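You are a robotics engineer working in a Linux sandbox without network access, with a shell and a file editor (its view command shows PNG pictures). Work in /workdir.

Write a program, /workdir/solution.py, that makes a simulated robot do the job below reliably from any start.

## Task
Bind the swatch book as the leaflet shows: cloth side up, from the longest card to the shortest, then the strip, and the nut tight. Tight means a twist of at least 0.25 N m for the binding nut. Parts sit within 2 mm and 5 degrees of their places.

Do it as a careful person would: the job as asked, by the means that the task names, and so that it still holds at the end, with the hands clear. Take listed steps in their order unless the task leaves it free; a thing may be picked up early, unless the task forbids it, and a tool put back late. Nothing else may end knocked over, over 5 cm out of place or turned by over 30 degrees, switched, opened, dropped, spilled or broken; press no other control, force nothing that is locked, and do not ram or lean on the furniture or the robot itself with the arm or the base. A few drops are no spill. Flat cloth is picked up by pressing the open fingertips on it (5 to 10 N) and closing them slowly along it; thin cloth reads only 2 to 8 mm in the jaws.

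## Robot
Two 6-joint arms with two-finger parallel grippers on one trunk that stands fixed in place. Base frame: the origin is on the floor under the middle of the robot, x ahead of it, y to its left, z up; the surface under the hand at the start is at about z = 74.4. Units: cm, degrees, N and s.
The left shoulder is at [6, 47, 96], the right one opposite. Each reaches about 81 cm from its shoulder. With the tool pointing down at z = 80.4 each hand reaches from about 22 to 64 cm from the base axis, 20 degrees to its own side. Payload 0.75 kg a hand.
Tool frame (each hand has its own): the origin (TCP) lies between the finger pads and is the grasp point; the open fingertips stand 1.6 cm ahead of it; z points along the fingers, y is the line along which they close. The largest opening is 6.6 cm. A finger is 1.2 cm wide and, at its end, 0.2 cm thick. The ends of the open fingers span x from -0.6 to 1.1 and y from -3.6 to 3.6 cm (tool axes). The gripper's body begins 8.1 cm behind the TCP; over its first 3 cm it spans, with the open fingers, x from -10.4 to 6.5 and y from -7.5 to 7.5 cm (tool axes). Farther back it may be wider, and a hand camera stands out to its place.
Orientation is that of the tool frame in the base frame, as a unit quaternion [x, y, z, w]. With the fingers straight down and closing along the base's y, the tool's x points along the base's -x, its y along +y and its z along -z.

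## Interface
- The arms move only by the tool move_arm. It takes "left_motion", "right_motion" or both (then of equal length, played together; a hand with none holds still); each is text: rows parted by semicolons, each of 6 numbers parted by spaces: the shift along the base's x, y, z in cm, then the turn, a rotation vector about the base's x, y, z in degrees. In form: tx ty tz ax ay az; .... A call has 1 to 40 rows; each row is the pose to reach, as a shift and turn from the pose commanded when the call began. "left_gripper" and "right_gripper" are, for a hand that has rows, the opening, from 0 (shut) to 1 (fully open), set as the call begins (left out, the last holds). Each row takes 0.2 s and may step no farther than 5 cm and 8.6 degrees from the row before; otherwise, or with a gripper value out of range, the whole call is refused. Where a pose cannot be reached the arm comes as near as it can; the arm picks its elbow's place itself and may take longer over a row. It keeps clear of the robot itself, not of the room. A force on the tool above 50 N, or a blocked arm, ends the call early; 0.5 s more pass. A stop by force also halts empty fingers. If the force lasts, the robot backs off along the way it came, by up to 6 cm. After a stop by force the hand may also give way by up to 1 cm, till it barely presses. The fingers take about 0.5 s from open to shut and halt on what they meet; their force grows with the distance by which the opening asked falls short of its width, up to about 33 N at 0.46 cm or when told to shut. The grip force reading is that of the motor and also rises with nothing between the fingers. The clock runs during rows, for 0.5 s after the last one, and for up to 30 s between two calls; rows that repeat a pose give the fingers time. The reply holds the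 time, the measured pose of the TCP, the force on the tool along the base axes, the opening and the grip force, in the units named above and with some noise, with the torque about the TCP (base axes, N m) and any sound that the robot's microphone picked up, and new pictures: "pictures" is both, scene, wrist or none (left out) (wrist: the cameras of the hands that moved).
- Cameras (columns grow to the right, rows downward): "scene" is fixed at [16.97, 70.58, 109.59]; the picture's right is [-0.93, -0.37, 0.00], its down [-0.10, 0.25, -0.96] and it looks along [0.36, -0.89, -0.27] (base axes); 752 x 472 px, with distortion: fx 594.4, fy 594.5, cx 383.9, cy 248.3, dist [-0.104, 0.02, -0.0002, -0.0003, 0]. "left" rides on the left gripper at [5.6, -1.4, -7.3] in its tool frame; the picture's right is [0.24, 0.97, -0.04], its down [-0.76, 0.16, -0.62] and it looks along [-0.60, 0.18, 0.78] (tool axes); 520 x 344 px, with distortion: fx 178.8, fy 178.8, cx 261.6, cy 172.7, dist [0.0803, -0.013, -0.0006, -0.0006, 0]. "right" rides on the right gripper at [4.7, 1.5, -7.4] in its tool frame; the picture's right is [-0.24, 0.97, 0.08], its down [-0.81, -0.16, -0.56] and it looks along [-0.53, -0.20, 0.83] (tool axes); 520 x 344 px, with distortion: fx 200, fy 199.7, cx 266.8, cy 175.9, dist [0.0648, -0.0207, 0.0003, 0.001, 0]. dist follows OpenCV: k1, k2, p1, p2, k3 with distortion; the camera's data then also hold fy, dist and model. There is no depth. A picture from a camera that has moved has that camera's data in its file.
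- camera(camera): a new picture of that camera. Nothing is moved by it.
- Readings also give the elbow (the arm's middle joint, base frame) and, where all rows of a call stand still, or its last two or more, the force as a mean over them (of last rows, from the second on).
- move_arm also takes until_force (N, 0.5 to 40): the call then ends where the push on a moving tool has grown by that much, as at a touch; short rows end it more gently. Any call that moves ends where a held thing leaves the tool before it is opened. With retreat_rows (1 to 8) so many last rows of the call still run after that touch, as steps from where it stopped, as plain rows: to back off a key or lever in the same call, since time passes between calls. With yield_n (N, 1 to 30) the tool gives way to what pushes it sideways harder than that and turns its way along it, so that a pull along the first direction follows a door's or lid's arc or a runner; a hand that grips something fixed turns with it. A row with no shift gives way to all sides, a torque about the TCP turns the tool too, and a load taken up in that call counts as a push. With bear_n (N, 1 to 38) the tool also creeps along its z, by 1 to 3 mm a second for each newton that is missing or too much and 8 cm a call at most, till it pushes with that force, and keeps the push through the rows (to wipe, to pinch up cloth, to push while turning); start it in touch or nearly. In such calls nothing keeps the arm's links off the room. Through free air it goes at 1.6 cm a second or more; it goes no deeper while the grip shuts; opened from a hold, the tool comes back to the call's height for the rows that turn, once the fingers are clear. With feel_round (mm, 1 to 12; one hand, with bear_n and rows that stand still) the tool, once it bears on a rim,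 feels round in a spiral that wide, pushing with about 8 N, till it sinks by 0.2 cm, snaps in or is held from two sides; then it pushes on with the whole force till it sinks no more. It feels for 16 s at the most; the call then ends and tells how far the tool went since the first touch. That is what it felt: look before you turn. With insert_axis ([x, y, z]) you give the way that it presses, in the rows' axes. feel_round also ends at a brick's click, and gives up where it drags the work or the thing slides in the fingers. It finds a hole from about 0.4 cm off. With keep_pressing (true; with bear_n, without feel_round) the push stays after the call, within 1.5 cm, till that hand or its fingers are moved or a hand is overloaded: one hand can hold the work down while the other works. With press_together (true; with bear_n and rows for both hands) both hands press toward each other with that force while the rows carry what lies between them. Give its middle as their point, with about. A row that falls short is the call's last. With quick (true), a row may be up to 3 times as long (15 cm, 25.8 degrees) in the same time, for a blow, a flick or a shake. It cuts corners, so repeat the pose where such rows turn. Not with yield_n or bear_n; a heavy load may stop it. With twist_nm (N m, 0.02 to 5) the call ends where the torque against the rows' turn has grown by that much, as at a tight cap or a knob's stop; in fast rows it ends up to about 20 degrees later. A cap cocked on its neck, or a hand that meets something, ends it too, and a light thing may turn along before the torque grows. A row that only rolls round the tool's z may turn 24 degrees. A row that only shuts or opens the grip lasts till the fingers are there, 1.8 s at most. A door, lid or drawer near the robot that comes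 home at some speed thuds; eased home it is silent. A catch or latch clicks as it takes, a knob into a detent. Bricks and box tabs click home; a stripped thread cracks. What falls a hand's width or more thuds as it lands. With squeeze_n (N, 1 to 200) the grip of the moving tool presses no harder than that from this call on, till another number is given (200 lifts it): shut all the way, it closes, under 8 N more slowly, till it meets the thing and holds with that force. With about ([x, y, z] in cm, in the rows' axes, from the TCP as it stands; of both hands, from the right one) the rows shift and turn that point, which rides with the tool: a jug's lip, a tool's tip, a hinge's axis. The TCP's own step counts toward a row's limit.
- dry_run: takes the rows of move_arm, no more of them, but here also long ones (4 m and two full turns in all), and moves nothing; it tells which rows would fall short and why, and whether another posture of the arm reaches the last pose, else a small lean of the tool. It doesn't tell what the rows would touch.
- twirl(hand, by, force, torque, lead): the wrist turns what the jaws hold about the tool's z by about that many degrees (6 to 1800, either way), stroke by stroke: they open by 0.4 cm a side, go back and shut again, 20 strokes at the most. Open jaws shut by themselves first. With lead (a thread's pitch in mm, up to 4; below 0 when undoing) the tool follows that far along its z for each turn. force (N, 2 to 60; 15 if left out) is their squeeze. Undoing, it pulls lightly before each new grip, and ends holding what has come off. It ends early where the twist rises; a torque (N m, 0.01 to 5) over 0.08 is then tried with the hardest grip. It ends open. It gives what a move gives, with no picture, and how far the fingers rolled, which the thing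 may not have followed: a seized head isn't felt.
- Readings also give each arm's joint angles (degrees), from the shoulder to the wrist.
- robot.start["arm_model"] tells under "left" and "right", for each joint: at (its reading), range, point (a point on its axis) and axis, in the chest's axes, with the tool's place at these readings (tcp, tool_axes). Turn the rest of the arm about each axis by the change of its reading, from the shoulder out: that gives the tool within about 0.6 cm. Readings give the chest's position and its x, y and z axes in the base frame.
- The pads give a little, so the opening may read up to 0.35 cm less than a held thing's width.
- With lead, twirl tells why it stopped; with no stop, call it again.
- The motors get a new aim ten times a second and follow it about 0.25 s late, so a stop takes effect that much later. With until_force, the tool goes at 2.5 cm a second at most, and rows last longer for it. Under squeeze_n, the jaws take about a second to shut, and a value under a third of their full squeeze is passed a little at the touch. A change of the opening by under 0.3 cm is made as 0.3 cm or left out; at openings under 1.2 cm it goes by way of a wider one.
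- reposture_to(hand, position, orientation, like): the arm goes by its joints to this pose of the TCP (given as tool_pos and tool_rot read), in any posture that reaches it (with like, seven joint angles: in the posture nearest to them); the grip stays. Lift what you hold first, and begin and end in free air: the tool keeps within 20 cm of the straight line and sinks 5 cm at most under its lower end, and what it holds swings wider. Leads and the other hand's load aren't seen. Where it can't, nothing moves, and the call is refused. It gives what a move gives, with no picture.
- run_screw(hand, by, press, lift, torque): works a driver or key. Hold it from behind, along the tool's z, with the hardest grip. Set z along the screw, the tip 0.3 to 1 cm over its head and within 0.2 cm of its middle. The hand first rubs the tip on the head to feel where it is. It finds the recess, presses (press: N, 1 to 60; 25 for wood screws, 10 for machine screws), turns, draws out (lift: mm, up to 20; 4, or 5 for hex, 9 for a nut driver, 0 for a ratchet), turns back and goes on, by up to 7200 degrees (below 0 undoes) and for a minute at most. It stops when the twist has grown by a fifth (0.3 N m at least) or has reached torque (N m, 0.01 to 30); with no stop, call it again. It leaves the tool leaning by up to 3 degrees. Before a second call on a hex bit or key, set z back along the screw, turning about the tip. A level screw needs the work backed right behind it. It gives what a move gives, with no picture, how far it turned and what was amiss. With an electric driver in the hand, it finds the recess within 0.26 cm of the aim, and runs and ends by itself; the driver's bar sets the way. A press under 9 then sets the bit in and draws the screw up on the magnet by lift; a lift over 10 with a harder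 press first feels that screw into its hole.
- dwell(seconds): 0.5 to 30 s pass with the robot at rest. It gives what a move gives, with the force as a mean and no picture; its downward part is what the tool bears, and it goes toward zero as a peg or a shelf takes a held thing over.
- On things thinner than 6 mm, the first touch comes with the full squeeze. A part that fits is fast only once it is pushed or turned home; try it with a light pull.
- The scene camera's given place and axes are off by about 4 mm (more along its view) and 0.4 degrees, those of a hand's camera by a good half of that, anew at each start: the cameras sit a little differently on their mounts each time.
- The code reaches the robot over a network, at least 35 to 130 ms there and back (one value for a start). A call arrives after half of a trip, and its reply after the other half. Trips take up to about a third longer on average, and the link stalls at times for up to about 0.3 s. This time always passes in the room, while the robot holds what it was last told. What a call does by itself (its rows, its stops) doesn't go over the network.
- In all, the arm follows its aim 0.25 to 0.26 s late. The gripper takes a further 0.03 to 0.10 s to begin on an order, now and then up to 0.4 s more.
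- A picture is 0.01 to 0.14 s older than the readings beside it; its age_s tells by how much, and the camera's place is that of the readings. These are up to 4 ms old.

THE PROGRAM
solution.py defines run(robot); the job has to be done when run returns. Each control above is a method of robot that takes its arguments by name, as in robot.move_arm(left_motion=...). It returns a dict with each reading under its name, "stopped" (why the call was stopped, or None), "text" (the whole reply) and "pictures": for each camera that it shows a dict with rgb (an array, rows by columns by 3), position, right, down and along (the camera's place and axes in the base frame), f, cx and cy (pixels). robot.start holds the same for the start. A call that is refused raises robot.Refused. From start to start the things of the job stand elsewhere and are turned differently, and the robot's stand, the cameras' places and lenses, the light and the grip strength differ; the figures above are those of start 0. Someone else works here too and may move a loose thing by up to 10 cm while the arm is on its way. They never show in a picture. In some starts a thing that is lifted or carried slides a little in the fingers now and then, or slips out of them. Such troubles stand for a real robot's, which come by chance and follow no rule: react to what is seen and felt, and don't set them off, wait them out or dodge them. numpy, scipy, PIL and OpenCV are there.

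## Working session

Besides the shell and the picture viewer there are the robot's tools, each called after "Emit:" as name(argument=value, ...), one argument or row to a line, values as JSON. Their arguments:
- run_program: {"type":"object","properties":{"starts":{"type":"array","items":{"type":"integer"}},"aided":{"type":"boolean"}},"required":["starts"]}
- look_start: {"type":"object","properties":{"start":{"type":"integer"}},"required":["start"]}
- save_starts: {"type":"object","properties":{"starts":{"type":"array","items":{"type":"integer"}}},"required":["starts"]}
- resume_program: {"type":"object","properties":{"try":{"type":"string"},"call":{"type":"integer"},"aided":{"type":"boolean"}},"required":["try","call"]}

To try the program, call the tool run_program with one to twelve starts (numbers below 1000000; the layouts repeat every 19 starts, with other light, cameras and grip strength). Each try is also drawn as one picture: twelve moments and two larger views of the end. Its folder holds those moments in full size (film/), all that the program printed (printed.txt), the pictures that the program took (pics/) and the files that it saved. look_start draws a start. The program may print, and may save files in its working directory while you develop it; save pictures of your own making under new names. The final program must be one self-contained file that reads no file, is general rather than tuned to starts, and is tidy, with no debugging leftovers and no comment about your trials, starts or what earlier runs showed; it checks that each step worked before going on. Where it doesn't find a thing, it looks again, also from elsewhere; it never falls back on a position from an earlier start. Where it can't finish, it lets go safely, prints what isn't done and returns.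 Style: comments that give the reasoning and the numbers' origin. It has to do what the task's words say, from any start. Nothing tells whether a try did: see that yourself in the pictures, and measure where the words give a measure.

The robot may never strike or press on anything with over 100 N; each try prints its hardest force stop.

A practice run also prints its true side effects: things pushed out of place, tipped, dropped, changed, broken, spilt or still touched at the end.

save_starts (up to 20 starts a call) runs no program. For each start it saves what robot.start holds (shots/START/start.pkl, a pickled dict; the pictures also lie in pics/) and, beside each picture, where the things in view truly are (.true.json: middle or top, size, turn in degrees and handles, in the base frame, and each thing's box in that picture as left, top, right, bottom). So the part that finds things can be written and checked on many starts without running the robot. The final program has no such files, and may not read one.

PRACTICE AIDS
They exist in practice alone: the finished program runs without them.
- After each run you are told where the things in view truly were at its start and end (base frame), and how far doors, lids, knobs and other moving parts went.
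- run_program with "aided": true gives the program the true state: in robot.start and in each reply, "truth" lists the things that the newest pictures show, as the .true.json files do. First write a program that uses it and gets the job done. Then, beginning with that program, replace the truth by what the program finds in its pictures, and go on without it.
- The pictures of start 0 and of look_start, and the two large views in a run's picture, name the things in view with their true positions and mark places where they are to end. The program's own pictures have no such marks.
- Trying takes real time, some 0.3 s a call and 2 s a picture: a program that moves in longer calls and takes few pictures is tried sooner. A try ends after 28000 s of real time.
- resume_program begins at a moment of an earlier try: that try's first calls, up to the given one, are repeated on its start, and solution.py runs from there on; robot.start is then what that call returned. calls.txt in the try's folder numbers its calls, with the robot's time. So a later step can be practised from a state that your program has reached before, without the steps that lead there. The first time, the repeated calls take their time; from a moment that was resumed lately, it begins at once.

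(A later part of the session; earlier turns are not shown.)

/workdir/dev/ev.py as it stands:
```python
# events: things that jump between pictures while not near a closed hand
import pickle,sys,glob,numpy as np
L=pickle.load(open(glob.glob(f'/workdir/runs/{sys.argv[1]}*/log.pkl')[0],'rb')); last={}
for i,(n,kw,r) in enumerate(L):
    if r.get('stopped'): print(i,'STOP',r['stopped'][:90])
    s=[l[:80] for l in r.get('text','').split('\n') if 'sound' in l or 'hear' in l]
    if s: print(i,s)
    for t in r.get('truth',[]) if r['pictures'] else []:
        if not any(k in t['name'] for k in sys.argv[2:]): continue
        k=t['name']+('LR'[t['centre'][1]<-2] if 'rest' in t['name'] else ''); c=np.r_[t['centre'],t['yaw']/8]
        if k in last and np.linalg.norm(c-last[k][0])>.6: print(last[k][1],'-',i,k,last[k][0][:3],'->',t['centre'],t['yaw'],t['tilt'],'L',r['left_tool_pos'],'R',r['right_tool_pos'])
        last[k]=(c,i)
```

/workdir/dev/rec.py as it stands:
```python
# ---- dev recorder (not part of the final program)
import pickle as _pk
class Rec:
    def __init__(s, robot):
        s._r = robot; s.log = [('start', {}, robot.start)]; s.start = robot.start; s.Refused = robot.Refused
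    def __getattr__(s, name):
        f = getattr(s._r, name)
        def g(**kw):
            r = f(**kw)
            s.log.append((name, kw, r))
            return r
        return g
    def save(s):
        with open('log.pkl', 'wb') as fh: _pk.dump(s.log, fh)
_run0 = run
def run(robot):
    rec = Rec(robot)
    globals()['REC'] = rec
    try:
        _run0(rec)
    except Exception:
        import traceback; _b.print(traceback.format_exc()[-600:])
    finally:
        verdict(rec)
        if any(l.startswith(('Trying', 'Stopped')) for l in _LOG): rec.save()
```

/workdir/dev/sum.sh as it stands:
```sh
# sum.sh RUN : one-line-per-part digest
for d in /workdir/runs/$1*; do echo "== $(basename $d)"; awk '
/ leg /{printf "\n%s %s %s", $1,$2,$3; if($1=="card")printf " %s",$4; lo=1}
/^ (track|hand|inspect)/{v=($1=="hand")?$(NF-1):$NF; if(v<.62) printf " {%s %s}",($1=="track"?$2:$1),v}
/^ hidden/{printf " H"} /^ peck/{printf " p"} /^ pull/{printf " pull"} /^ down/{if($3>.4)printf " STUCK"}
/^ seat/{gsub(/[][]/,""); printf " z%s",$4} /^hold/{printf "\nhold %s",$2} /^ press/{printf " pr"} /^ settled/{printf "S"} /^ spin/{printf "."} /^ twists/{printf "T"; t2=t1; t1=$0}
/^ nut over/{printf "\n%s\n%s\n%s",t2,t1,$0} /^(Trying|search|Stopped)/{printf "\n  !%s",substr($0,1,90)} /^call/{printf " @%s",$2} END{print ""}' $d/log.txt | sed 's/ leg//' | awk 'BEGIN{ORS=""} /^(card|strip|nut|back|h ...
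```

Emit:
run_program(
  starts=[3,7,8,9,12,14],
  aided=true,
)

```text
start 3: the program ran to its end; ended at 1097 s after 786 calls; force stops 0; side effects: none; picture: runs/030_start3/film.png
truly, at the start (base frame, cm): swatch book back middle [51.6, 4.0, 75.2], turned -92.0 degrees; green satin swatch middle [57.8, 23.4, 74.8], turned -114.0 degrees; cream cotton swatch middle [40.3, -10.6, 74.8], turned 79.0 degrees; red satin swatch middle [58.0, 14.0, 74.8], turned -112.0 degrees; grey wool swatch middle [43.3, 17.5, 74.8], turned 88.0 degrees; purple lining swatch middle [56.4, -11.9, 74.8], turned -90.0 degrees; black crepe swatch middle [43.5, 26.6, 74.8], turned 84.0 degrees; binding strip middle [50.2, -20.7, 75.0], turned 81.0 degrees; binding nut middle [36.6, -18.5, 75.4], turned 123.0 degrees; card rest middle [46.5, -15.5, 73.8], turned -96.0 degrees; card rest middle [51.9, 20.2, 73.8], turned -104.0 degrees; jar lid middle [57.0, 36.4, 74.2], turned -57.0 degrees; chalk jar middle [54.5, 44.1, 75.4], turned -90.0 degrees; nozzle slider middle [46.5, 49.6, 74.3], turned -134.0 degrees; orange tray middle [37.8, -38.9, 74.3], turned -95.0 degrees; puffer bulb middle [65.8, 45.8, 75.8], turned -50.0 degrees
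truly, at the end (base frame, cm): swatch book back middle [43.4, -3.7, 75.2], turned 56.0 degrees; green satin swatch middle [43.1, -3.5, 73.7], turned 56.0 degrees; cream cotton swatch middle [42.2, -2.9, 74.0], turned 56.0 degrees; red satin swatch middle [41.3, -2.4, 74.3], turned 56.0 degrees; grey wool swatch middle [40.4, -1.8, 74.6], turned 56.0 degrees; purple lining swatch middle [39.6, -1.2, 74.9], turned 56.0 degrees; black crepe swatch middle [38.7, -0.6, 75.2], turned 56.0 degrees; binding strip middle [37.1, 0.5, 75.8], turned 56.0 degrees; binding nut middle [37.1, 0.5, 76.9], turned -83.0 degrees; orange tray middle [37.8, -38.9, 74.3], turned -95.0 degrees; tension nut middle [33.0, -49.4, 73.8], turned -134.0 degrees; card rest middle [45.3, -18.9, 73.8], turned -102.0 degrees; nozzle slider middle [46.5, 49.6, 74.3], turned -134.0 degrees; card rest middle [51.9, 20.2, 73.8], turned -104.0 degrees; chalk jar middle [54.5, 44.1, 75.4], turned -90.0 degrees; jar lid middle [57.0, 36.4, 74.2], turned -57.0 degrees
VERDICT ok ['the back is not where it was', 'the back is not where it was'] ['The swatch book is bound.']

start 7: the program ran to its end; ended at 982 s after 673 calls; force stops 0; side effects: none; picture: runs/030_start7/film.png
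truly, at the start (base frame, cm): swatch book back middle [48.2, -7.9, 75.6], turned -88.0 degrees; green satin swatch middle [55.9, 17.0, 75.2], turned -79.0 degrees; cream cotton swatch middle [44.5, -23.2, 75.2], turned -89.0 degrees; red satin swatch middle [58.8, 8.1, 75.2], turned -84.0 degrees; grey wool swatch middle [44.3, 6.3, 75.2], turned -90.0 degrees; purple lining swatch middle [59.5, -22.2, 75.2], turned 101.0 degrees; black crepe swatch middle [41.6, 15.4, 75.2], turned 94.0 degrees; binding strip middle [56.7, -31.8, 75.5], turned -87.0 degrees; binding nut middle [32.3, -0.2, 74.2], turned -177.0 degrees; card rest middle [51.1, -27.3, 74.3], turned -87.0 degrees; card rest middle [51.6, 12.1, 74.3], turned -84.0 degrees; jar lid middle [50.8, 25.6, 74.7], turned -69.0 degrees; nozzle slider middle [39.0, 38.1, 74.9], turned -34.0 degrees
truly, at the end (base frame, cm): swatch book back middle [37.4, -7.0, 75.6], turned -9.0 degrees; green satin swatch middle [37.6, -6.7, 74.2], turned -8.0 degrees; cream cotton swatch middle [37.7, -5.7, 74.5], turned -8.0 degrees; red satin swatch middle [37.7, -4.6, 74.8], turned -10.0 degrees; grey wool swatch middle [37.9, -3.6, 75.1], turned -10.0 degrees; purple lining swatch middle [38.1, -2.6, 75.4], turned -9.0 degrees; black crepe swatch middle [38.2, -1.6, 75.7], turned -9.0 degrees; binding strip middle [38.6, 0.4, 76.2], turned 171.0 degrees; binding nut middle [38.5, 0.4, 77.4], turned 99.0 degrees; nozzle slider middle [39.0, 38.1, 74.9], turned -34.0 degrees; chalk jar middle [50.5, 34.5, 76.0], turned -119.0 degrees; jar lid middle [50.8, 25.6, 74.7], turned -69.0 degrees; card rest middle [51.1, -28.1, 74.3], turned -87.0 degrees; orange tray middle [48.6, -49.3, 74.8], turned -90.0 degrees;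 hem marker foot middle [50.8, 51.2, 76.1], turned -90.0 degrees; card rest middle [51.6, 12.1, 74.3], turned -84.0 degrees
VERDICT ok [] ['The swatch book is bound.']

start 8: the program ran to its end; ended at 836 s after 558 calls; force stops 0; side effects: none; picture: runs/030_start8/film.png
truly, at the start (base frame, cm): swatch book back middle [45.9, 4.9, 77.0], turned -95.0 degrees; green satin swatch middle [47.3, 29.3, 76.7], turned -61.0 degrees; cream cotton swatch middle [39.8, -10.6, 76.7], turned -69.0 degrees; red satin swatch middle [51.9, 20.8, 76.7], turned -76.0 degrees; grey wool swatch middle [38.7, 15.8, 76.7], turned 116.0 degrees; purple lining swatch middle [53.4, -4.0, 76.7], turned 107.0 degrees; black crepe swatch middle [33.3, 23.8, 76.7], turned -85.0 degrees; binding strip middle [55.0, -14.8, 77.0], turned -128.0 degrees; binding nut middle [38.4, -17.1, 76.1], turned -94.0 degrees; card rest middle [44.2, 23.0, 75.8], turned -70.0 degrees; card rest middle [47.3, -12.0, 75.8], turned -68.0 degrees; orange tray middle [41.4, -32.8, 76.1], turned -37.0 degrees; puffer bulb middle [48.9, 44.4, 77.9], turned -125.0 degrees; nozzle slider middle [32.3, 46.6, 76.3], turned -80.0 degrees; jar lid middle [41.9, 48.1, 76.2], turned -91.0 degrees; tension nut middle [35.6, -45.0, 75.7], turned -97.0 degrees
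truly, at the end (base frame, cm): swatch book back middle [39.1, 2.6, 77.0], turned 122.0 degrees; green satin swatch middle [38.9, 2.3, 75.6], turned 122.0 degrees; cream cotton swatch middle [38.1, 1.9, 75.9], turned 122.0 degrees; red satin swatch middle [37.2, 1.4, 76.2], turned 123.0 degrees; grey wool swatch middle [36.4, 0.9, 76.4], turned 123.0 degrees; purple lining swatch middle [35.6, 0.4, 76.7], turned 123.0 degrees; black crepe swatch middle [34.8, -0.2, 77.0], turned 123.0 degrees; binding strip middle [33.2, -1.2, 77.5], turned -58.0 degrees; binding nut middle [33.2, -1.1, 78.6], turned -43.0 degrees; nozzle slider middle [32.3, 46.6, 76.3], turned -80.0 degrees; tension nut middle [35.6, -45.0, 75.7], turned -97.0 degrees; orange tray middle [41.4, -32.8, 76.1], turned -37.0 degrees; jar lid middle [41.9, 48.1, 76.2], turned -91.0 degrees; card rest middle [44.2, 23.0, 75.8], turned -70.0 degrees; chalk jar middle [37.8, 56.3, 77.4], turned -142.0 degrees; puffer bulb middle [48.9, 44.4, 77.9], turned -125.0 degrees
VERDICT ok ['the fingers did not get down beside the nut'] ['The swatch book is bound.']

start 9: the program ran to its end; ended at 808 s after 568 calls; force stops 0; side effects: none; picture: runs/030_start9/film.png
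truly, at the start (base frame, cm): swatch book back middle [34.8, 7.9, 76.8], turned -80.0 degrees; green satin swatch middle [30.2, -11.6, 76.6], turned 77.0 degrees; cream cotton swatch middle [42.4, 19.5, 76.6], turned -95.0 degrees; red satin swatch middle [29.4, -2.8, 76.6], turned -110.0 degrees; grey wool swatch middle [44.3, -5.5, 76.6], turned -104.0 degrees; purple lining swatch middle [26.8, 18.8, 76.6], turned 98.0 degrees; black crepe swatch middle [44.8, -14.3, 76.6], turned 88.0 degrees; binding strip middle [29.7, 28.4, 76.8], turned -97.0 degrees; binding nut middle [24.3, -21.3, 75.5], turned 96.0 degrees; card rest middle [35.9, -8.3, 75.7], turned 78.0 degrees; card rest middle [35.6, 23.6, 75.7], turned 93.0 degrees; orange tray middle [29.9, -35.3, 76.1], turned -122.0 degrees; leaflet middle [66.7, 15.0, 89.0], turned -75.0 degrees; puffer bulb middle [37.9, 46.3, 77.9], turned -78.0 degrees; jar lid middle [30.8, 45.5, 76.1], turned -50.0 degrees
truly, at the end (base frame, cm): swatch book back middle [33.4, 8.0, 76.8], turned 109.0 degrees; green satin swatch middle [33.2, 7.9, 75.5], turned 108.0 degrees; cream cotton swatch middle [32.3, 7.6, 75.8], turned 108.0 degrees; red satin swatch middle [31.4, 7.3, 76.0], turned 108.0 degrees; grey wool swatch middle [30.5, 7.0, 76.3], turned 108.0 degrees; purple lining swatch middle [29.7, 6.7, 76.6], turned 108.0 degrees; black crepe swatch middle [28.8, 6.4, 76.9], turned 108.0 degrees; binding strip middle [27.1, 5.8, 77.4], turned -72.0 degrees; orange tray middle [29.9, -35.3, 76.1], turned -122.0 degrees; jar lid middle [30.8, 45.5, 76.1], turned -50.0 degrees; puffer bulb middle [37.9, 46.3, 77.9], turned -78.0 degrees; card rest middle [35.6, 23.6, 75.7], turned 93.0 degrees; tension nut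 middle [26.5, -52.8, 75.6], turned -111.0 degrees; bobbin winder middle [38.0, -51.9, 79.6], turned -99.0 degrees; chalk jar middle [38.9, 53.4, 77.4], turned -140.0 degrees; card rest middle [35.6, -8.5, 75.7], turned 78.0 degrees
VERDICT ok [] ['The swatch book is bound.']

start 12: the program ran to its end; ended at 870 s after 612 calls; force stops 0; side effects: none; picture: runs/030_start12/film.png
truly, at the start (base frame, cm): swatch book back middle [43.1, -0.9, 76.7], turned -72.0 degrees; green satin swatch middle [44.0, 23.3, 76.5], turned 93.0 degrees; cream cotton swatch middle [33.9, -18.0, 76.5], turned 99.0 degrees; red satin swatch middle [47.7, 14.0, 76.5], turned -79.0 degrees; grey wool swatch middle [32.2, 12.3, 76.5], turned -77.0 degrees; purple lining swatch middle [49.1, -15.8, 76.5], turned 100.0 degrees; black crepe swatch middle [29.3, 21.4, 76.5], turned 87.0 degrees; binding strip middle [46.4, -26.6, 76.7], turned -74.0 degrees; binding nut middle [37.9, -22.0, 75.9], turned -126.0 degrees; card rest middle [40.9, -21.8, 75.5], turned -80.0 degrees; card rest middle [39.6, 18.1, 75.5], turned -84.0 degrees; orange tray middle [39.2, -43.7, 75.9], turned -131.0 degrees; jar lid middle [37.1, 34.2, 75.9], turned -114.0 degrees; leaflet middle [71.7, -0.2, 88.0], turned -95.0 degrees; tension nut middle [33.6, -52.9, 75.4], turned -146.0 degrees
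truly, at the end (base frame, cm): swatch book back middle [38.8, -1.8, 76.7], turned 39.0 degrees; green satin swatch middle [38.6, -1.5, 75.3], turned 39.0 degrees; cream cotton swatch middle [38.0, -0.7, 75.6], turned 39.0 degrees; red satin swatch middle [37.3, 0.0, 75.9], turned 39.0 degrees; grey wool swatch middle [36.8, 0.8, 76.2], turned 39.0 degrees; purple lining swatch middle [36.2, 1.5, 76.5], turned 38.0 degrees; black crepe swatch middle [35.6, 2.2, 76.8], turned 39.0 degrees; binding strip middle [34.4, 3.7, 77.3], turned -141.0 degrees; binding nut middle [34.4, 3.7, 78.4], turned 63.0 degrees; jar lid middle [37.1, 34.2, 75.9], turned -114.0 degrees; orange tray middle [39.2, -43.7, 75.9], turned -131.0 degrees; card rest middle [40.9, -21.8, 75.5], turned -80.0 degrees; tension nut middle [33.6, -52.9, 75.4], turned -146.0 degrees; card rest middle [39.7, 18.0, 75.5], turned -84.0 degrees; puffer bulb middle [46.1, 45.1, 77.7], turned -96.0 degrees; bobbin winder middle [43.6, -59.5, 79.6], turned -117.0 degrees
VERDICT ok [] ['The swatch book is bound.']

start 14: the program ran to its end; ended at 961 s after 663 calls; force stops 0; side effects: none; picture: runs/030_start14/film.png
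truly, at the start (base frame, cm): swatch book back middle [40.5, -6.1, 76.9], turned -88.0 degrees; green satin swatch middle [45.8, 4.4, 76.4], turned 84.0 degrees; cream cotton swatch middle [35.1, -29.0, 76.4], turned 97.0 degrees; red satin swatch middle [32.5, -19.2, 76.4], turned 88.0 degrees; grey wool swatch middle [48.3, -17.9, 76.4], turned 105.0 degrees; purple lining swatch middle [29.9, 4.3, 76.4], turned 93.0 degrees; black crepe swatch middle [50.5, -26.9, 76.4], turned 82.0 degrees; binding strip middle [34.0, 12.3, 76.7], turned -27.0 degrees; binding nut middle [23.6, -16.2, 75.4], turned -74.0 degrees; card rest middle [39.3, 8.8, 75.5], turned 91.0 degrees; orange tray middle [25.8, -49.7, 76.0], turned -62.0 degrees; card rest middle [40.0, -23.3, 75.5], turned 96.0 degrees; jar lid middle [37.9, 24.4, 76.0], turned -102.0 degrees; tension nut middle [24.7, -66.0, 75.5], turned -59.0 degrees; puffer bulb middle [51.0, 27.9, 77.7], turned -141.0 degrees; nozzle slider middle [27.8, 34.4, 76.1], turned -136.0 degrees
truly, at the end (base frame, cm): swatch book back middle [37.6, -7.0, 76.9], turned 82.0 degrees; green satin swatch middle [37.2, -6.8, 75.4], turned 83.0 degrees; cream cotton swatch middle [36.1, -6.6, 75.7], turned 83.0 degrees; red satin swatch middle [35.1, -6.5, 76.0], turned 83.0 degrees; grey wool swatch middle [34.0, -6.5, 76.3], turned 82.0 degrees; purple lining swatch middle [33.0, -6.3, 76.6], turned 82.0 degrees; black crepe swatch middle [32.0, -6.2, 77.0], turned 82.0 degrees; binding strip middle [30.0, -5.9, 77.5], turned 82.0 degrees; binding nut middle [29.9, -6.0, 78.7], turned -65.0 degrees; orange tray middle [25.8, -49.7, 76.0], turned -62.0 degrees; jar lid middle [37.9, 24.4, 76.0], turned -102.0 degrees;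 card rest middle [40.0, -23.3, 75.5], turned 96.0 degrees; puffer bulb middle [51.0, 27.9, 77.7], turned -141.0 degrees; card rest middle [39.3, 8.8, 75.5], turned 91.0 degrees; tension nut middle [24.7, -66.0, 75.5], turned -59.0 degrees
VERDICT ok ['the back is not where it was'] ['The swatch book is bound.']
```

```bash
cd /workdir; sh dev/sum.sh 030; for s in 3 14 8; do echo == $s; grep -B7 -A3 Trying runs/030_start$s/log.txt | cut -c1-130; done; python3 dev/ev.py 030_start3 rest back | cut -c1-200; python3 dev/ev.py 030_start14 back | cut -c1-200
```

```text
== 030_start12
 | back 1.1 | card 1 0.0 p z0.1 | card 2 0.0 {hand 0.61} p {hand 0.61} p z0.11 | card 3 0.0 p z0.13 | card 4 0.0 p z0.09 | card 5 0.0 p z0.13 | card 6 0.0 p z0.13 | strip 0.0 p z0.32 | nut 0.0 {hand 0.53} p p pull z0.47 | hold 0.2 prS.........S...S.....STST {back 0.59}TTSTSTTSTSTT
 twists brisk 2.27 angle before 335
 twists brisk 2.27 angle before 335
 nut over strip -0.02
== 030_start14
 | back 0.1 {back 0.23}
  !Trying again: the back is not where it was @52
  !search back None False
  !search back 0 [38.46 -3.5 75.19 -0. -0. 0.3 ] | back 0.0 | card 1 0.3 {hand 0.58} p z0.09 | card 2 0.0 {hand 0.54} {hand 0.46} {hand 0.58} p {hand 0.60} z0.03 | card 3 0.0 {hand 0.59} p z0.06 | card 4 0.0 p p z0.02 | card 5 0.0 p p p p z-0. | card 6 0.0 {hand 0.60} p p z0.02 | strip 0.1 p {back 0.57} z0.16 | nut 0.0 p pull z0.47 | hold 0.3 prS...S....S.....S.S.. {back 0.59}S.STTSTTSTSTSTTTT
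 twists brisk 2.46 angle before 147
 twists brisk 2.5 angle before 148
 nut over strip 0.18
== 030_start3
 | back 5.3 H | card 1 6.0 | card 1 0.0 p z0.09 | card 2 0.0 {hand 0.61} p p z0.06 | card 3 5.0 | card 3 0.0 p p STUCK H z0.13 | card 4 0.0 p z0.18 | card 5 4.7 | card 5 0.0 p p z0.03 | card 6 0.0 p z0.2 | strip 0.0 p z0.22 | nut 0.0 p p pull z0.75 | hold 0.1 pr {back 0.58}S.. {back 0.52}. {back 0.54}.. {back 0.56}.S..... {back 0.58}...S. {back 0.53}. {back 0.58}.S.STST {back 0.61}T {back 0.15}
  !Trying again: the back is not where it was @626
  !search back None [ 35.3 -1.27 73.51 -0.3 0.04 153.7 ] | hold 0.1 prS. {back 0.61}STSTST {back 0.34}
  !Trying again: the back is not where it was @708
  !search back None [ 36.43 -0.13 73.52 -0.28 0.15 148.39] | hold 0.2 prSTSTTTT
 twists brisk 2.46 angle before 139
 twists brisk 2.46 angle before 139
 nut over strip -0.14
== 030_start7
 | back 1.4 | card 1 5.0 | card 1 0.1 p p z-0. | card 2 0.1 p p z-0.03 | card 3 5.8 | card 3 0.1 p p STUCK H z0.04 | card 4 0.6 p z0.06 | card 5 0.2 p z0.14 | card 6 0.1 p p z0.12 | strip 0.1 p z0.07 | nut 0.1 p p pull z0.52 | hold 0.0 prS.....S.S.S...S..S.......STTTTTTTTTT
 twists brisk 2.46 angle before 253
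 twists brisk 2.46 angle before 252
 nut over strip -0.06
== 030_start8
 | back 1.2 | card 1 0.0 p z0.07 | card 2 0.0 p z0.19 | card 3 0.0 p p z0.1 | card 4 0.0 p z0.1 | card 5 2.0 p z0.01 | card 6 0.0 p p p z0.09 | strip 0.3 p p z0.15 | nut 0.0
  !Trying again: the fingers did not get down beside the nut @345
  !search nut None [ 38.98 -17.1 77.02 0. 0. -0.09] | nut 0.0 p p pull z0.42 | hold 0.3 prS. {back 0.59}......S.....S....STTT
 twists [0.33 0.34 0.39 0.41] 2.27 angle before 145
 twists [0.28 0.42 0.38] 2.24 angle before 161
 nut over strip -0.11
== 030_start9
 | back 0.0 | card 1 2.4 p p z0.01 | card 2 0.0 {hand 0.61} p {hand 0.58} z0.06 | card 3 0.1 p p H z0.02 | card 4 0.3 p z0.05 | card 5 0.3 p p z-0.13 | card 6 0.1 p p z0.02 | strip 0.0 p z0.03 | nut 0.0 {nut 0.61} p p {back 0.57} pull z0.31 | hold 0.4 prS.........S...S.......STT {back 0.60}ST {back 0.60}T
 twists [0.3 0.39 0.44] 2.18 angle before 65
 twists [0.46 0.44] 2.18 angle before 78
 nut over strip 0.03
== 3
 settled [-0. -0.04 0.02]
 true [ 0.08 -0.02 4.19] seen [0. 0. 4.34] book [0.07 0.05 0.03]
 twists [ 0.07 0.21 0.01 -0.07 -0.05 0.01] 2.43 angle before 91
 track back [ -0.05 -0. 0. -19.72] 0.61
 off [-0.11 -0.29 0.04] [ 35.28 -1.21 -175.7 ]
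 twists [-0.02 -0.06 -0.09 0.04 0.04 0.02] 2.43 angle before 91
 track back [ 0.11 0.09 -0. 2. ] 0.15
Trying again: the back is not where it was
 truth [('swatch book', [42.0, -4.7, 75.2], 64.0, 0), ('green satin', [41.7, -4.6, 73.7], 64.0, 0), ('cream cotto', [40.8, -4.1, 7
call 626
 book 0.66 0.84 [ 35.3 -1.27 73.51 -0.3 0.04 153.7 ]
--
 twists [0.02 0.02 0.34 0.39 0.38] 2.43 angle before 132
 track back [-0.29 -0.04 0.02 -0.32] 0.62
 off [-0.34 -0.26 0.13] [ 36.14 -0.67 150.41]
 settled [ 0.11 0.12 -0.09]
 true [0.08 0.01 4.19] seen [0. 0. 4.34] book [-0.03 0.15 0.06]
 twists [0.19 0.07 0.02 0.25 0.29 0.26] 2.46 angle before 138
 track back [ 0.1 0.01 -0. -1.4 ] 0.34
Trying again: the back is not where it was
 truth [('swatch book', [42.8, -4.2, 75.2], 59.0, 0), ('green satin', [42.6, -4.0, 73.7], 59.0, 0), ('cream cotto', [41.6, -3.4, 7
call 708
 book 0.66 0.84 [ 36.43 -0.13 73.52 -0.28 0.15 148.39]
== 14
back [(0.27, np.float64(1.053))]
back leg 0.1 right [-0.4 0. 3.81 -0. -7. -0. ] False call 43
 track back [-2.21 -0.46 0. 0.59] 0.23
Trying again: the back is not where it was
 truth [('swatch book', [30.9, -3.6, 76.9], -90.0, 0), ('green satin', [45.8, 4.4, 76.4], 84.0, 0), ('cream cotto', [35.1, -29.0, 
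call 52
back []
== 8
 true [ 0.06 -0.08 2.62] seen [0.09 0.01 2.64] book [0.26 0.09 0.22]
 seat [ 0.09 0.01 0.15 1.93 -1.28 -0.94]
nut leg 0.0 right [-0.15 0. 0.52 -0. 0. 0. ] False call 333
 track nut [-0.03 0.03 -0. 0. ] 0.75
 track nut [-0.01 -0.04 -0. 0. ] 0.75
 track nut [-0. -0.03 0. 0. ] 0.69
 err [ 0.34 -0.24 -0.82] [0.1, -0.4, 19.7] lack 0.00
Trying again: the fingers did not get down beside the nut
 truth [('swatch book', [39.6, 2.9, 77.0], 127.0, 0), ('green satin', [39.3, 2.6, 75.6], 127.0, 0), ('cream cotto', [38.4, 2.2, 75
call 345
search nut None [ 38.98 -17.1 77.02 0. 0. -0.09]
49 - 54 swatch book back [51.6  4.  75.2] -> [51.5, 4.4, 79.5] -92.0 0 L [58.55, 5.52, 80.37] R [24.11, -34.04, 96.09]
54 - 61 swatch book back [51.5  4.4 79.5] -> [42.3, 3.1, 80.2] 125.0 1 L [37.12, -0.33, 82.85] R [24.11, -34.04, 96.08]
61 - 70 swatch book back [42.3  3.1 80.2] -> [42.1, 3.1, 75.2] 125.0 0 L [55.35, 24.6, 82.16] R [24.11, -34.04, 96.08]
440 - 442 swatch book back [42.3  3.5 75.2] -> [42.2, 3.4, 75.8] 123.0 3 L [23.22, 33.72, 96.43] R [36.04, -0.78, 79.73]
442 - 447 swatch book back [42.2  3.4 75.8] -> [42.4, 3.5, 75.2] 123.0 0 L [23.22, 33.72, 96.43] R [37.76, 1.93, 84.03]
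580 - 592 swatch book back [42.   2.2 75.2] -> [42.1, 1.8, 75.2] 114.0 0 L [49.58, 9.48, 75.97] R [35.3, -1.4, 78.55]
592 - 605 swatch book back [42.1  1.8 75.2] -> [42.7, -0.7, 75.2] 94.0 0 L [49.57, 9.51, 75.92] R [34.76, -1.47, 78.27]
605 - 615 swatch book back [42.7 -0.7 75.2] -> [42.0, -4.7, 75.2] 64.0 0 L [49.57, 9.51, 75.92] R [34.78, -1.5, 78.39]
605 - 615 card restR [ 46.5 -15.5  73.8] -> [45.3, -18.8, 73.8] -102.0 0 L [49.57, 9.51, 75.92] R [34.78, -1.5, 78.39]
42 - 51 swatch book back [40.5 -6.1 76.9] -> [30.9, -3.6, 76.9] -90.0 0 L [23.99, 33.76, 96.17] R [47.63, -5.53, 84.95]
120 - 125 swatch book back [30.9 -3.6 76.9] -> [30.8, -3.5, 81.6] -89.0 0 L [24.06, 33.78, 96.2] R [38.17, -3.04, 83.88]
125 - 132 swatch book back [30.8 -3.5 81.6] -> [36.8, -6.8, 81.8] 84.0 2 L [24.06, 33.78, 96.2] R [29.22, -5.8, 84.21]
132 - 142 swatch book back [36.8 -6.8 81.8] -> [36.8, -6.8, 76.9] 84.0 0 L [39.37, 5.01, 83.58] R [24.05, -33.97, 96.1]
414 - 416 swatch book back [37.4 -6.6 76.9] -> [37.1, -6.8, 77.5] 82.0 3 L [24.17, 33.51, 96.2] R [29.57, -5.41, 81.5]
416 - 422 swatch book back [37.1 -6.8 77.5] -> [37.2, -7.0, 76.9] 81.0 0 L [24.17, 33.51, 96.2] R [31.19, -2.62, 85.73]
```

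```bash
cd /workdir && wc -l src/*.py && grep twists runs/030*/log.txt | cut -c1-400 && cat dev/mk.sh dev/sum.sh dev/ed.py
```

```text
   84 src/p1.py
  162 src/p2.py
  136 src/p3.py
  203 src/p4.py
  227 src/p5.py
  210 src/p6.py
  555 src/p7.py
 1577 total
runs/030_start12/log.txt: twists [0.16 0.2 0.24 0.2 0.21 0.29] 2.27 angle before 287
runs/030_start12/log.txt: twists [0.3 0.32 0.32 0.4 0.37] 2.27 angle before 307
runs/030_start12/log.txt: twists [0.18 0.06 0.1 0.22 0.33 0.29] 2.27 angle before 328
runs/030_start12/log.txt: twists [0.29 0.15 0.03 0.05 0.23 0.34] 2.27 angle before 332
runs/030_start12/log.txt: twists [0.29 0.23 0.11 0.07 0.13 0.33] 2.27 angle before 333
runs/030_start12/log.txt: twists [0.29 0.22 0.11 0.1 0.09 0.28] 2.27 angle before 332
runs/030_start12/log.txt: twists brisk 2.27 angle before 334
runs/030_start12/log.txt: twists brisk 2.27 angle before 334
runs/030_start12/log.txt: twists brisk 2.27 angle before 335
runs/030_start12/log.txt: twists brisk 2.27 angle before 335
runs/030_start14/log.txt: twists [0.14 0.17 0.19 0.21 0.21 0.23] 2.5 angle before 85
runs/030_start14/log.txt: twists [0.29 0.26 0.3 0.25 0.22 0.07] 2.54 angle before 114
runs/030_start14/log.txt: twists [0.02 0.09 0.23 0.34 0.4 0.28] 2.5 angle before 129
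runs/030_start14/log.txt: twists [0.2 0.15 0.05 0.04 0.26 0.31] 2.5 angle before 138
runs/030_start14/log.txt: twists [0.23 0.17 0.01 0.06 0.25 0.37] 2.5 angle before 140
runs/030_start14/log.txt: twists [ 0.25 0.17 0.09 -0.04 0.11 0.35] 2.46 angle before 141
runs/030_start14/log.txt: twists brisk 2.5 angle before 142
runs/030_start14/log.txt: twists brisk 2.5 angle before 147
runs/030_start14/log.txt: twists brisk 2.46 angle before 147
runs/030_start14/log.txt: twists brisk 2.5 angle before 148
runs/030_start3/log.txt: twists [0.39 0.28 0.3 0.23 0.17 0.08] 2.46 angle before 85
runs/030_start3/log.txt: twists [ 0.07 0.21 0.01 -0.07 -0.05 0.01] 2.43 angle before 91
runs/030_start3/log.txt: twists [-0.02 -0.06 -0.09 0.04 0.04 0.02] 2.43 angle before 91
runs/030_start3/log.txt: twists [0.32 0.3 0.32 0.3 0.13 0.1 ] 2.49 angle before 118
runs/030_start3/log.txt: twists [0.02 0.02 0.34 0.39 0.38] 2.43 angle before 132
runs/030_start3/log.txt: twists [0.19 0.07 0.02 0.25 0.29 0.26] 2.46 angle before 138
runs/030_start3/log.txt: twists [0.22 0.04 0.05 0.05 0.25 0.33] 2.46 angle before 138
runs/030_start3/log.txt: twists brisk 2.46 angle before 139
runs/030_start3/log.txt: twists brisk 2.46 angle before 139
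runs/030_start3/log.txt: twists brisk 2.46 angle before 139
runs/030_start3/log.txt: twists brisk 2.46 angle before 139
runs/030_start7/log.txt: twists [0.16 0.23 0.13 0.02 0.2 0.28] 2.39 angle before 197
runs/030_start7/log.txt: twists [0.27 0.3 0.32 0.32 0.35 0.4 ] 2.42 angle before 210
runs/030_start7/log.txt: twists [0.34 0.29 0.19 0.07 0.06 0.36] 2.39 angle before 235
runs/030_start7/log.txt: twists [0.45 0.47] 2.42 angle before 238
runs/030_start7/log.txt: twists [0.25 0.33 0.35 0.25 0.17 0.09] 2.44 angle before 244
runs/030_start7/log.txt: twists [0.22 0.42 0.34 0.26 0.15 0.09] 2.44 angle before 245
runs/030_start7/log.txt: twists brisk 2.46 angle before 246
runs/030_start7/log.txt: twists brisk 2.46 angle before 251
runs/030_start7/log.txt: twists brisk 2.46 angle before 253
runs/030_start7/log.txt: twists brisk 2.46 angle before 252
runs/030_start8/log.txt: twists [0.23 0.22 0.24 0.25 0.25 0.27] 2.27 angle before 116
runs/030_start8/log.txt: twists [0.33 0.34 0.39 0.41] 2.27 angle before 145
runs/030_start8/log.txt: twists [0.28 0.42 0.38] 2.24 angle before 161
runs/030_start9/log.txt: twists [0.09 0.1 0.15 0.15 0.22 0.12] 2.18 angle before 8
runs/030_start9/log.txt: twists [0.16 0.27 0.3 0.29 0.32 0.32] 2.18 angle before 37
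runs/030_start9/log.txt: twists [0.3 0.39 0.44] 2.18 angle before 65
runs/030_start9/log.txt: twists [0.46 0.44] 2.18 angle before 78
cd /workdir; cat src/p*.py dev/dbg.py "$@" dev/rec.py > solution.py
# sum.sh RUN : one-line-per-part digest
for d in /workdir/runs/$1*; do echo "== $(basename $d)"; awk '
/ leg /{printf "\n%s %s %s", $1,$2,$3; if($1=="card")printf " %s",$4; lo=1}
/^ (track|hand|inspect)/{v=($1=="hand")?$(NF-1):$NF; if(v<.62) printf " {%s %s}",($1=="track"?$2:$1),v}
/^ hidden/{printf " H"} /^ peck/{printf " p"} /^ pull/{printf " pull"} /^ down/{if($3>.4)printf " STUCK"}
/^ seat/{gsub(/[][]/,""); printf " z%s",$4} /^hold/{printf "\nhold %s",$2} /^ press/{printf " pr"} /^ settled/{printf "S"} /^ spin/{printf "."} /^ twists/{printf "T"; t2=t1; t1=$0}
/^ nut over/{printf "\n%s\n%s\n%s",t2,t1,$0} /^(Trying|search|Stopped)/{printf "\n  !%s",substr($0,1,90)} /^call/{printf " @%s",$2} END{print ""}' $d/log.txt | sed 's/ leg//' | awk 'BEGIN{ORS=""} /^(card|strip|nut|back|hold)/{print " | " $0; next} NF{print "\n" $0} END{print "\n"}'; done
def sub(f,a,b):
    f='/workdir/'+f; s=open(f).read(); assert s.count(a)==1,(f,a,s.count(a)); open(f,'w').write(s.replace(a,b))
def between(f,a,b,new):
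    f='/workdir/'+f; s=open(f).read(); i=s.index(a); j=s.index(b,i); open(f,'w').write(s[:i]+new+s[j:])
```

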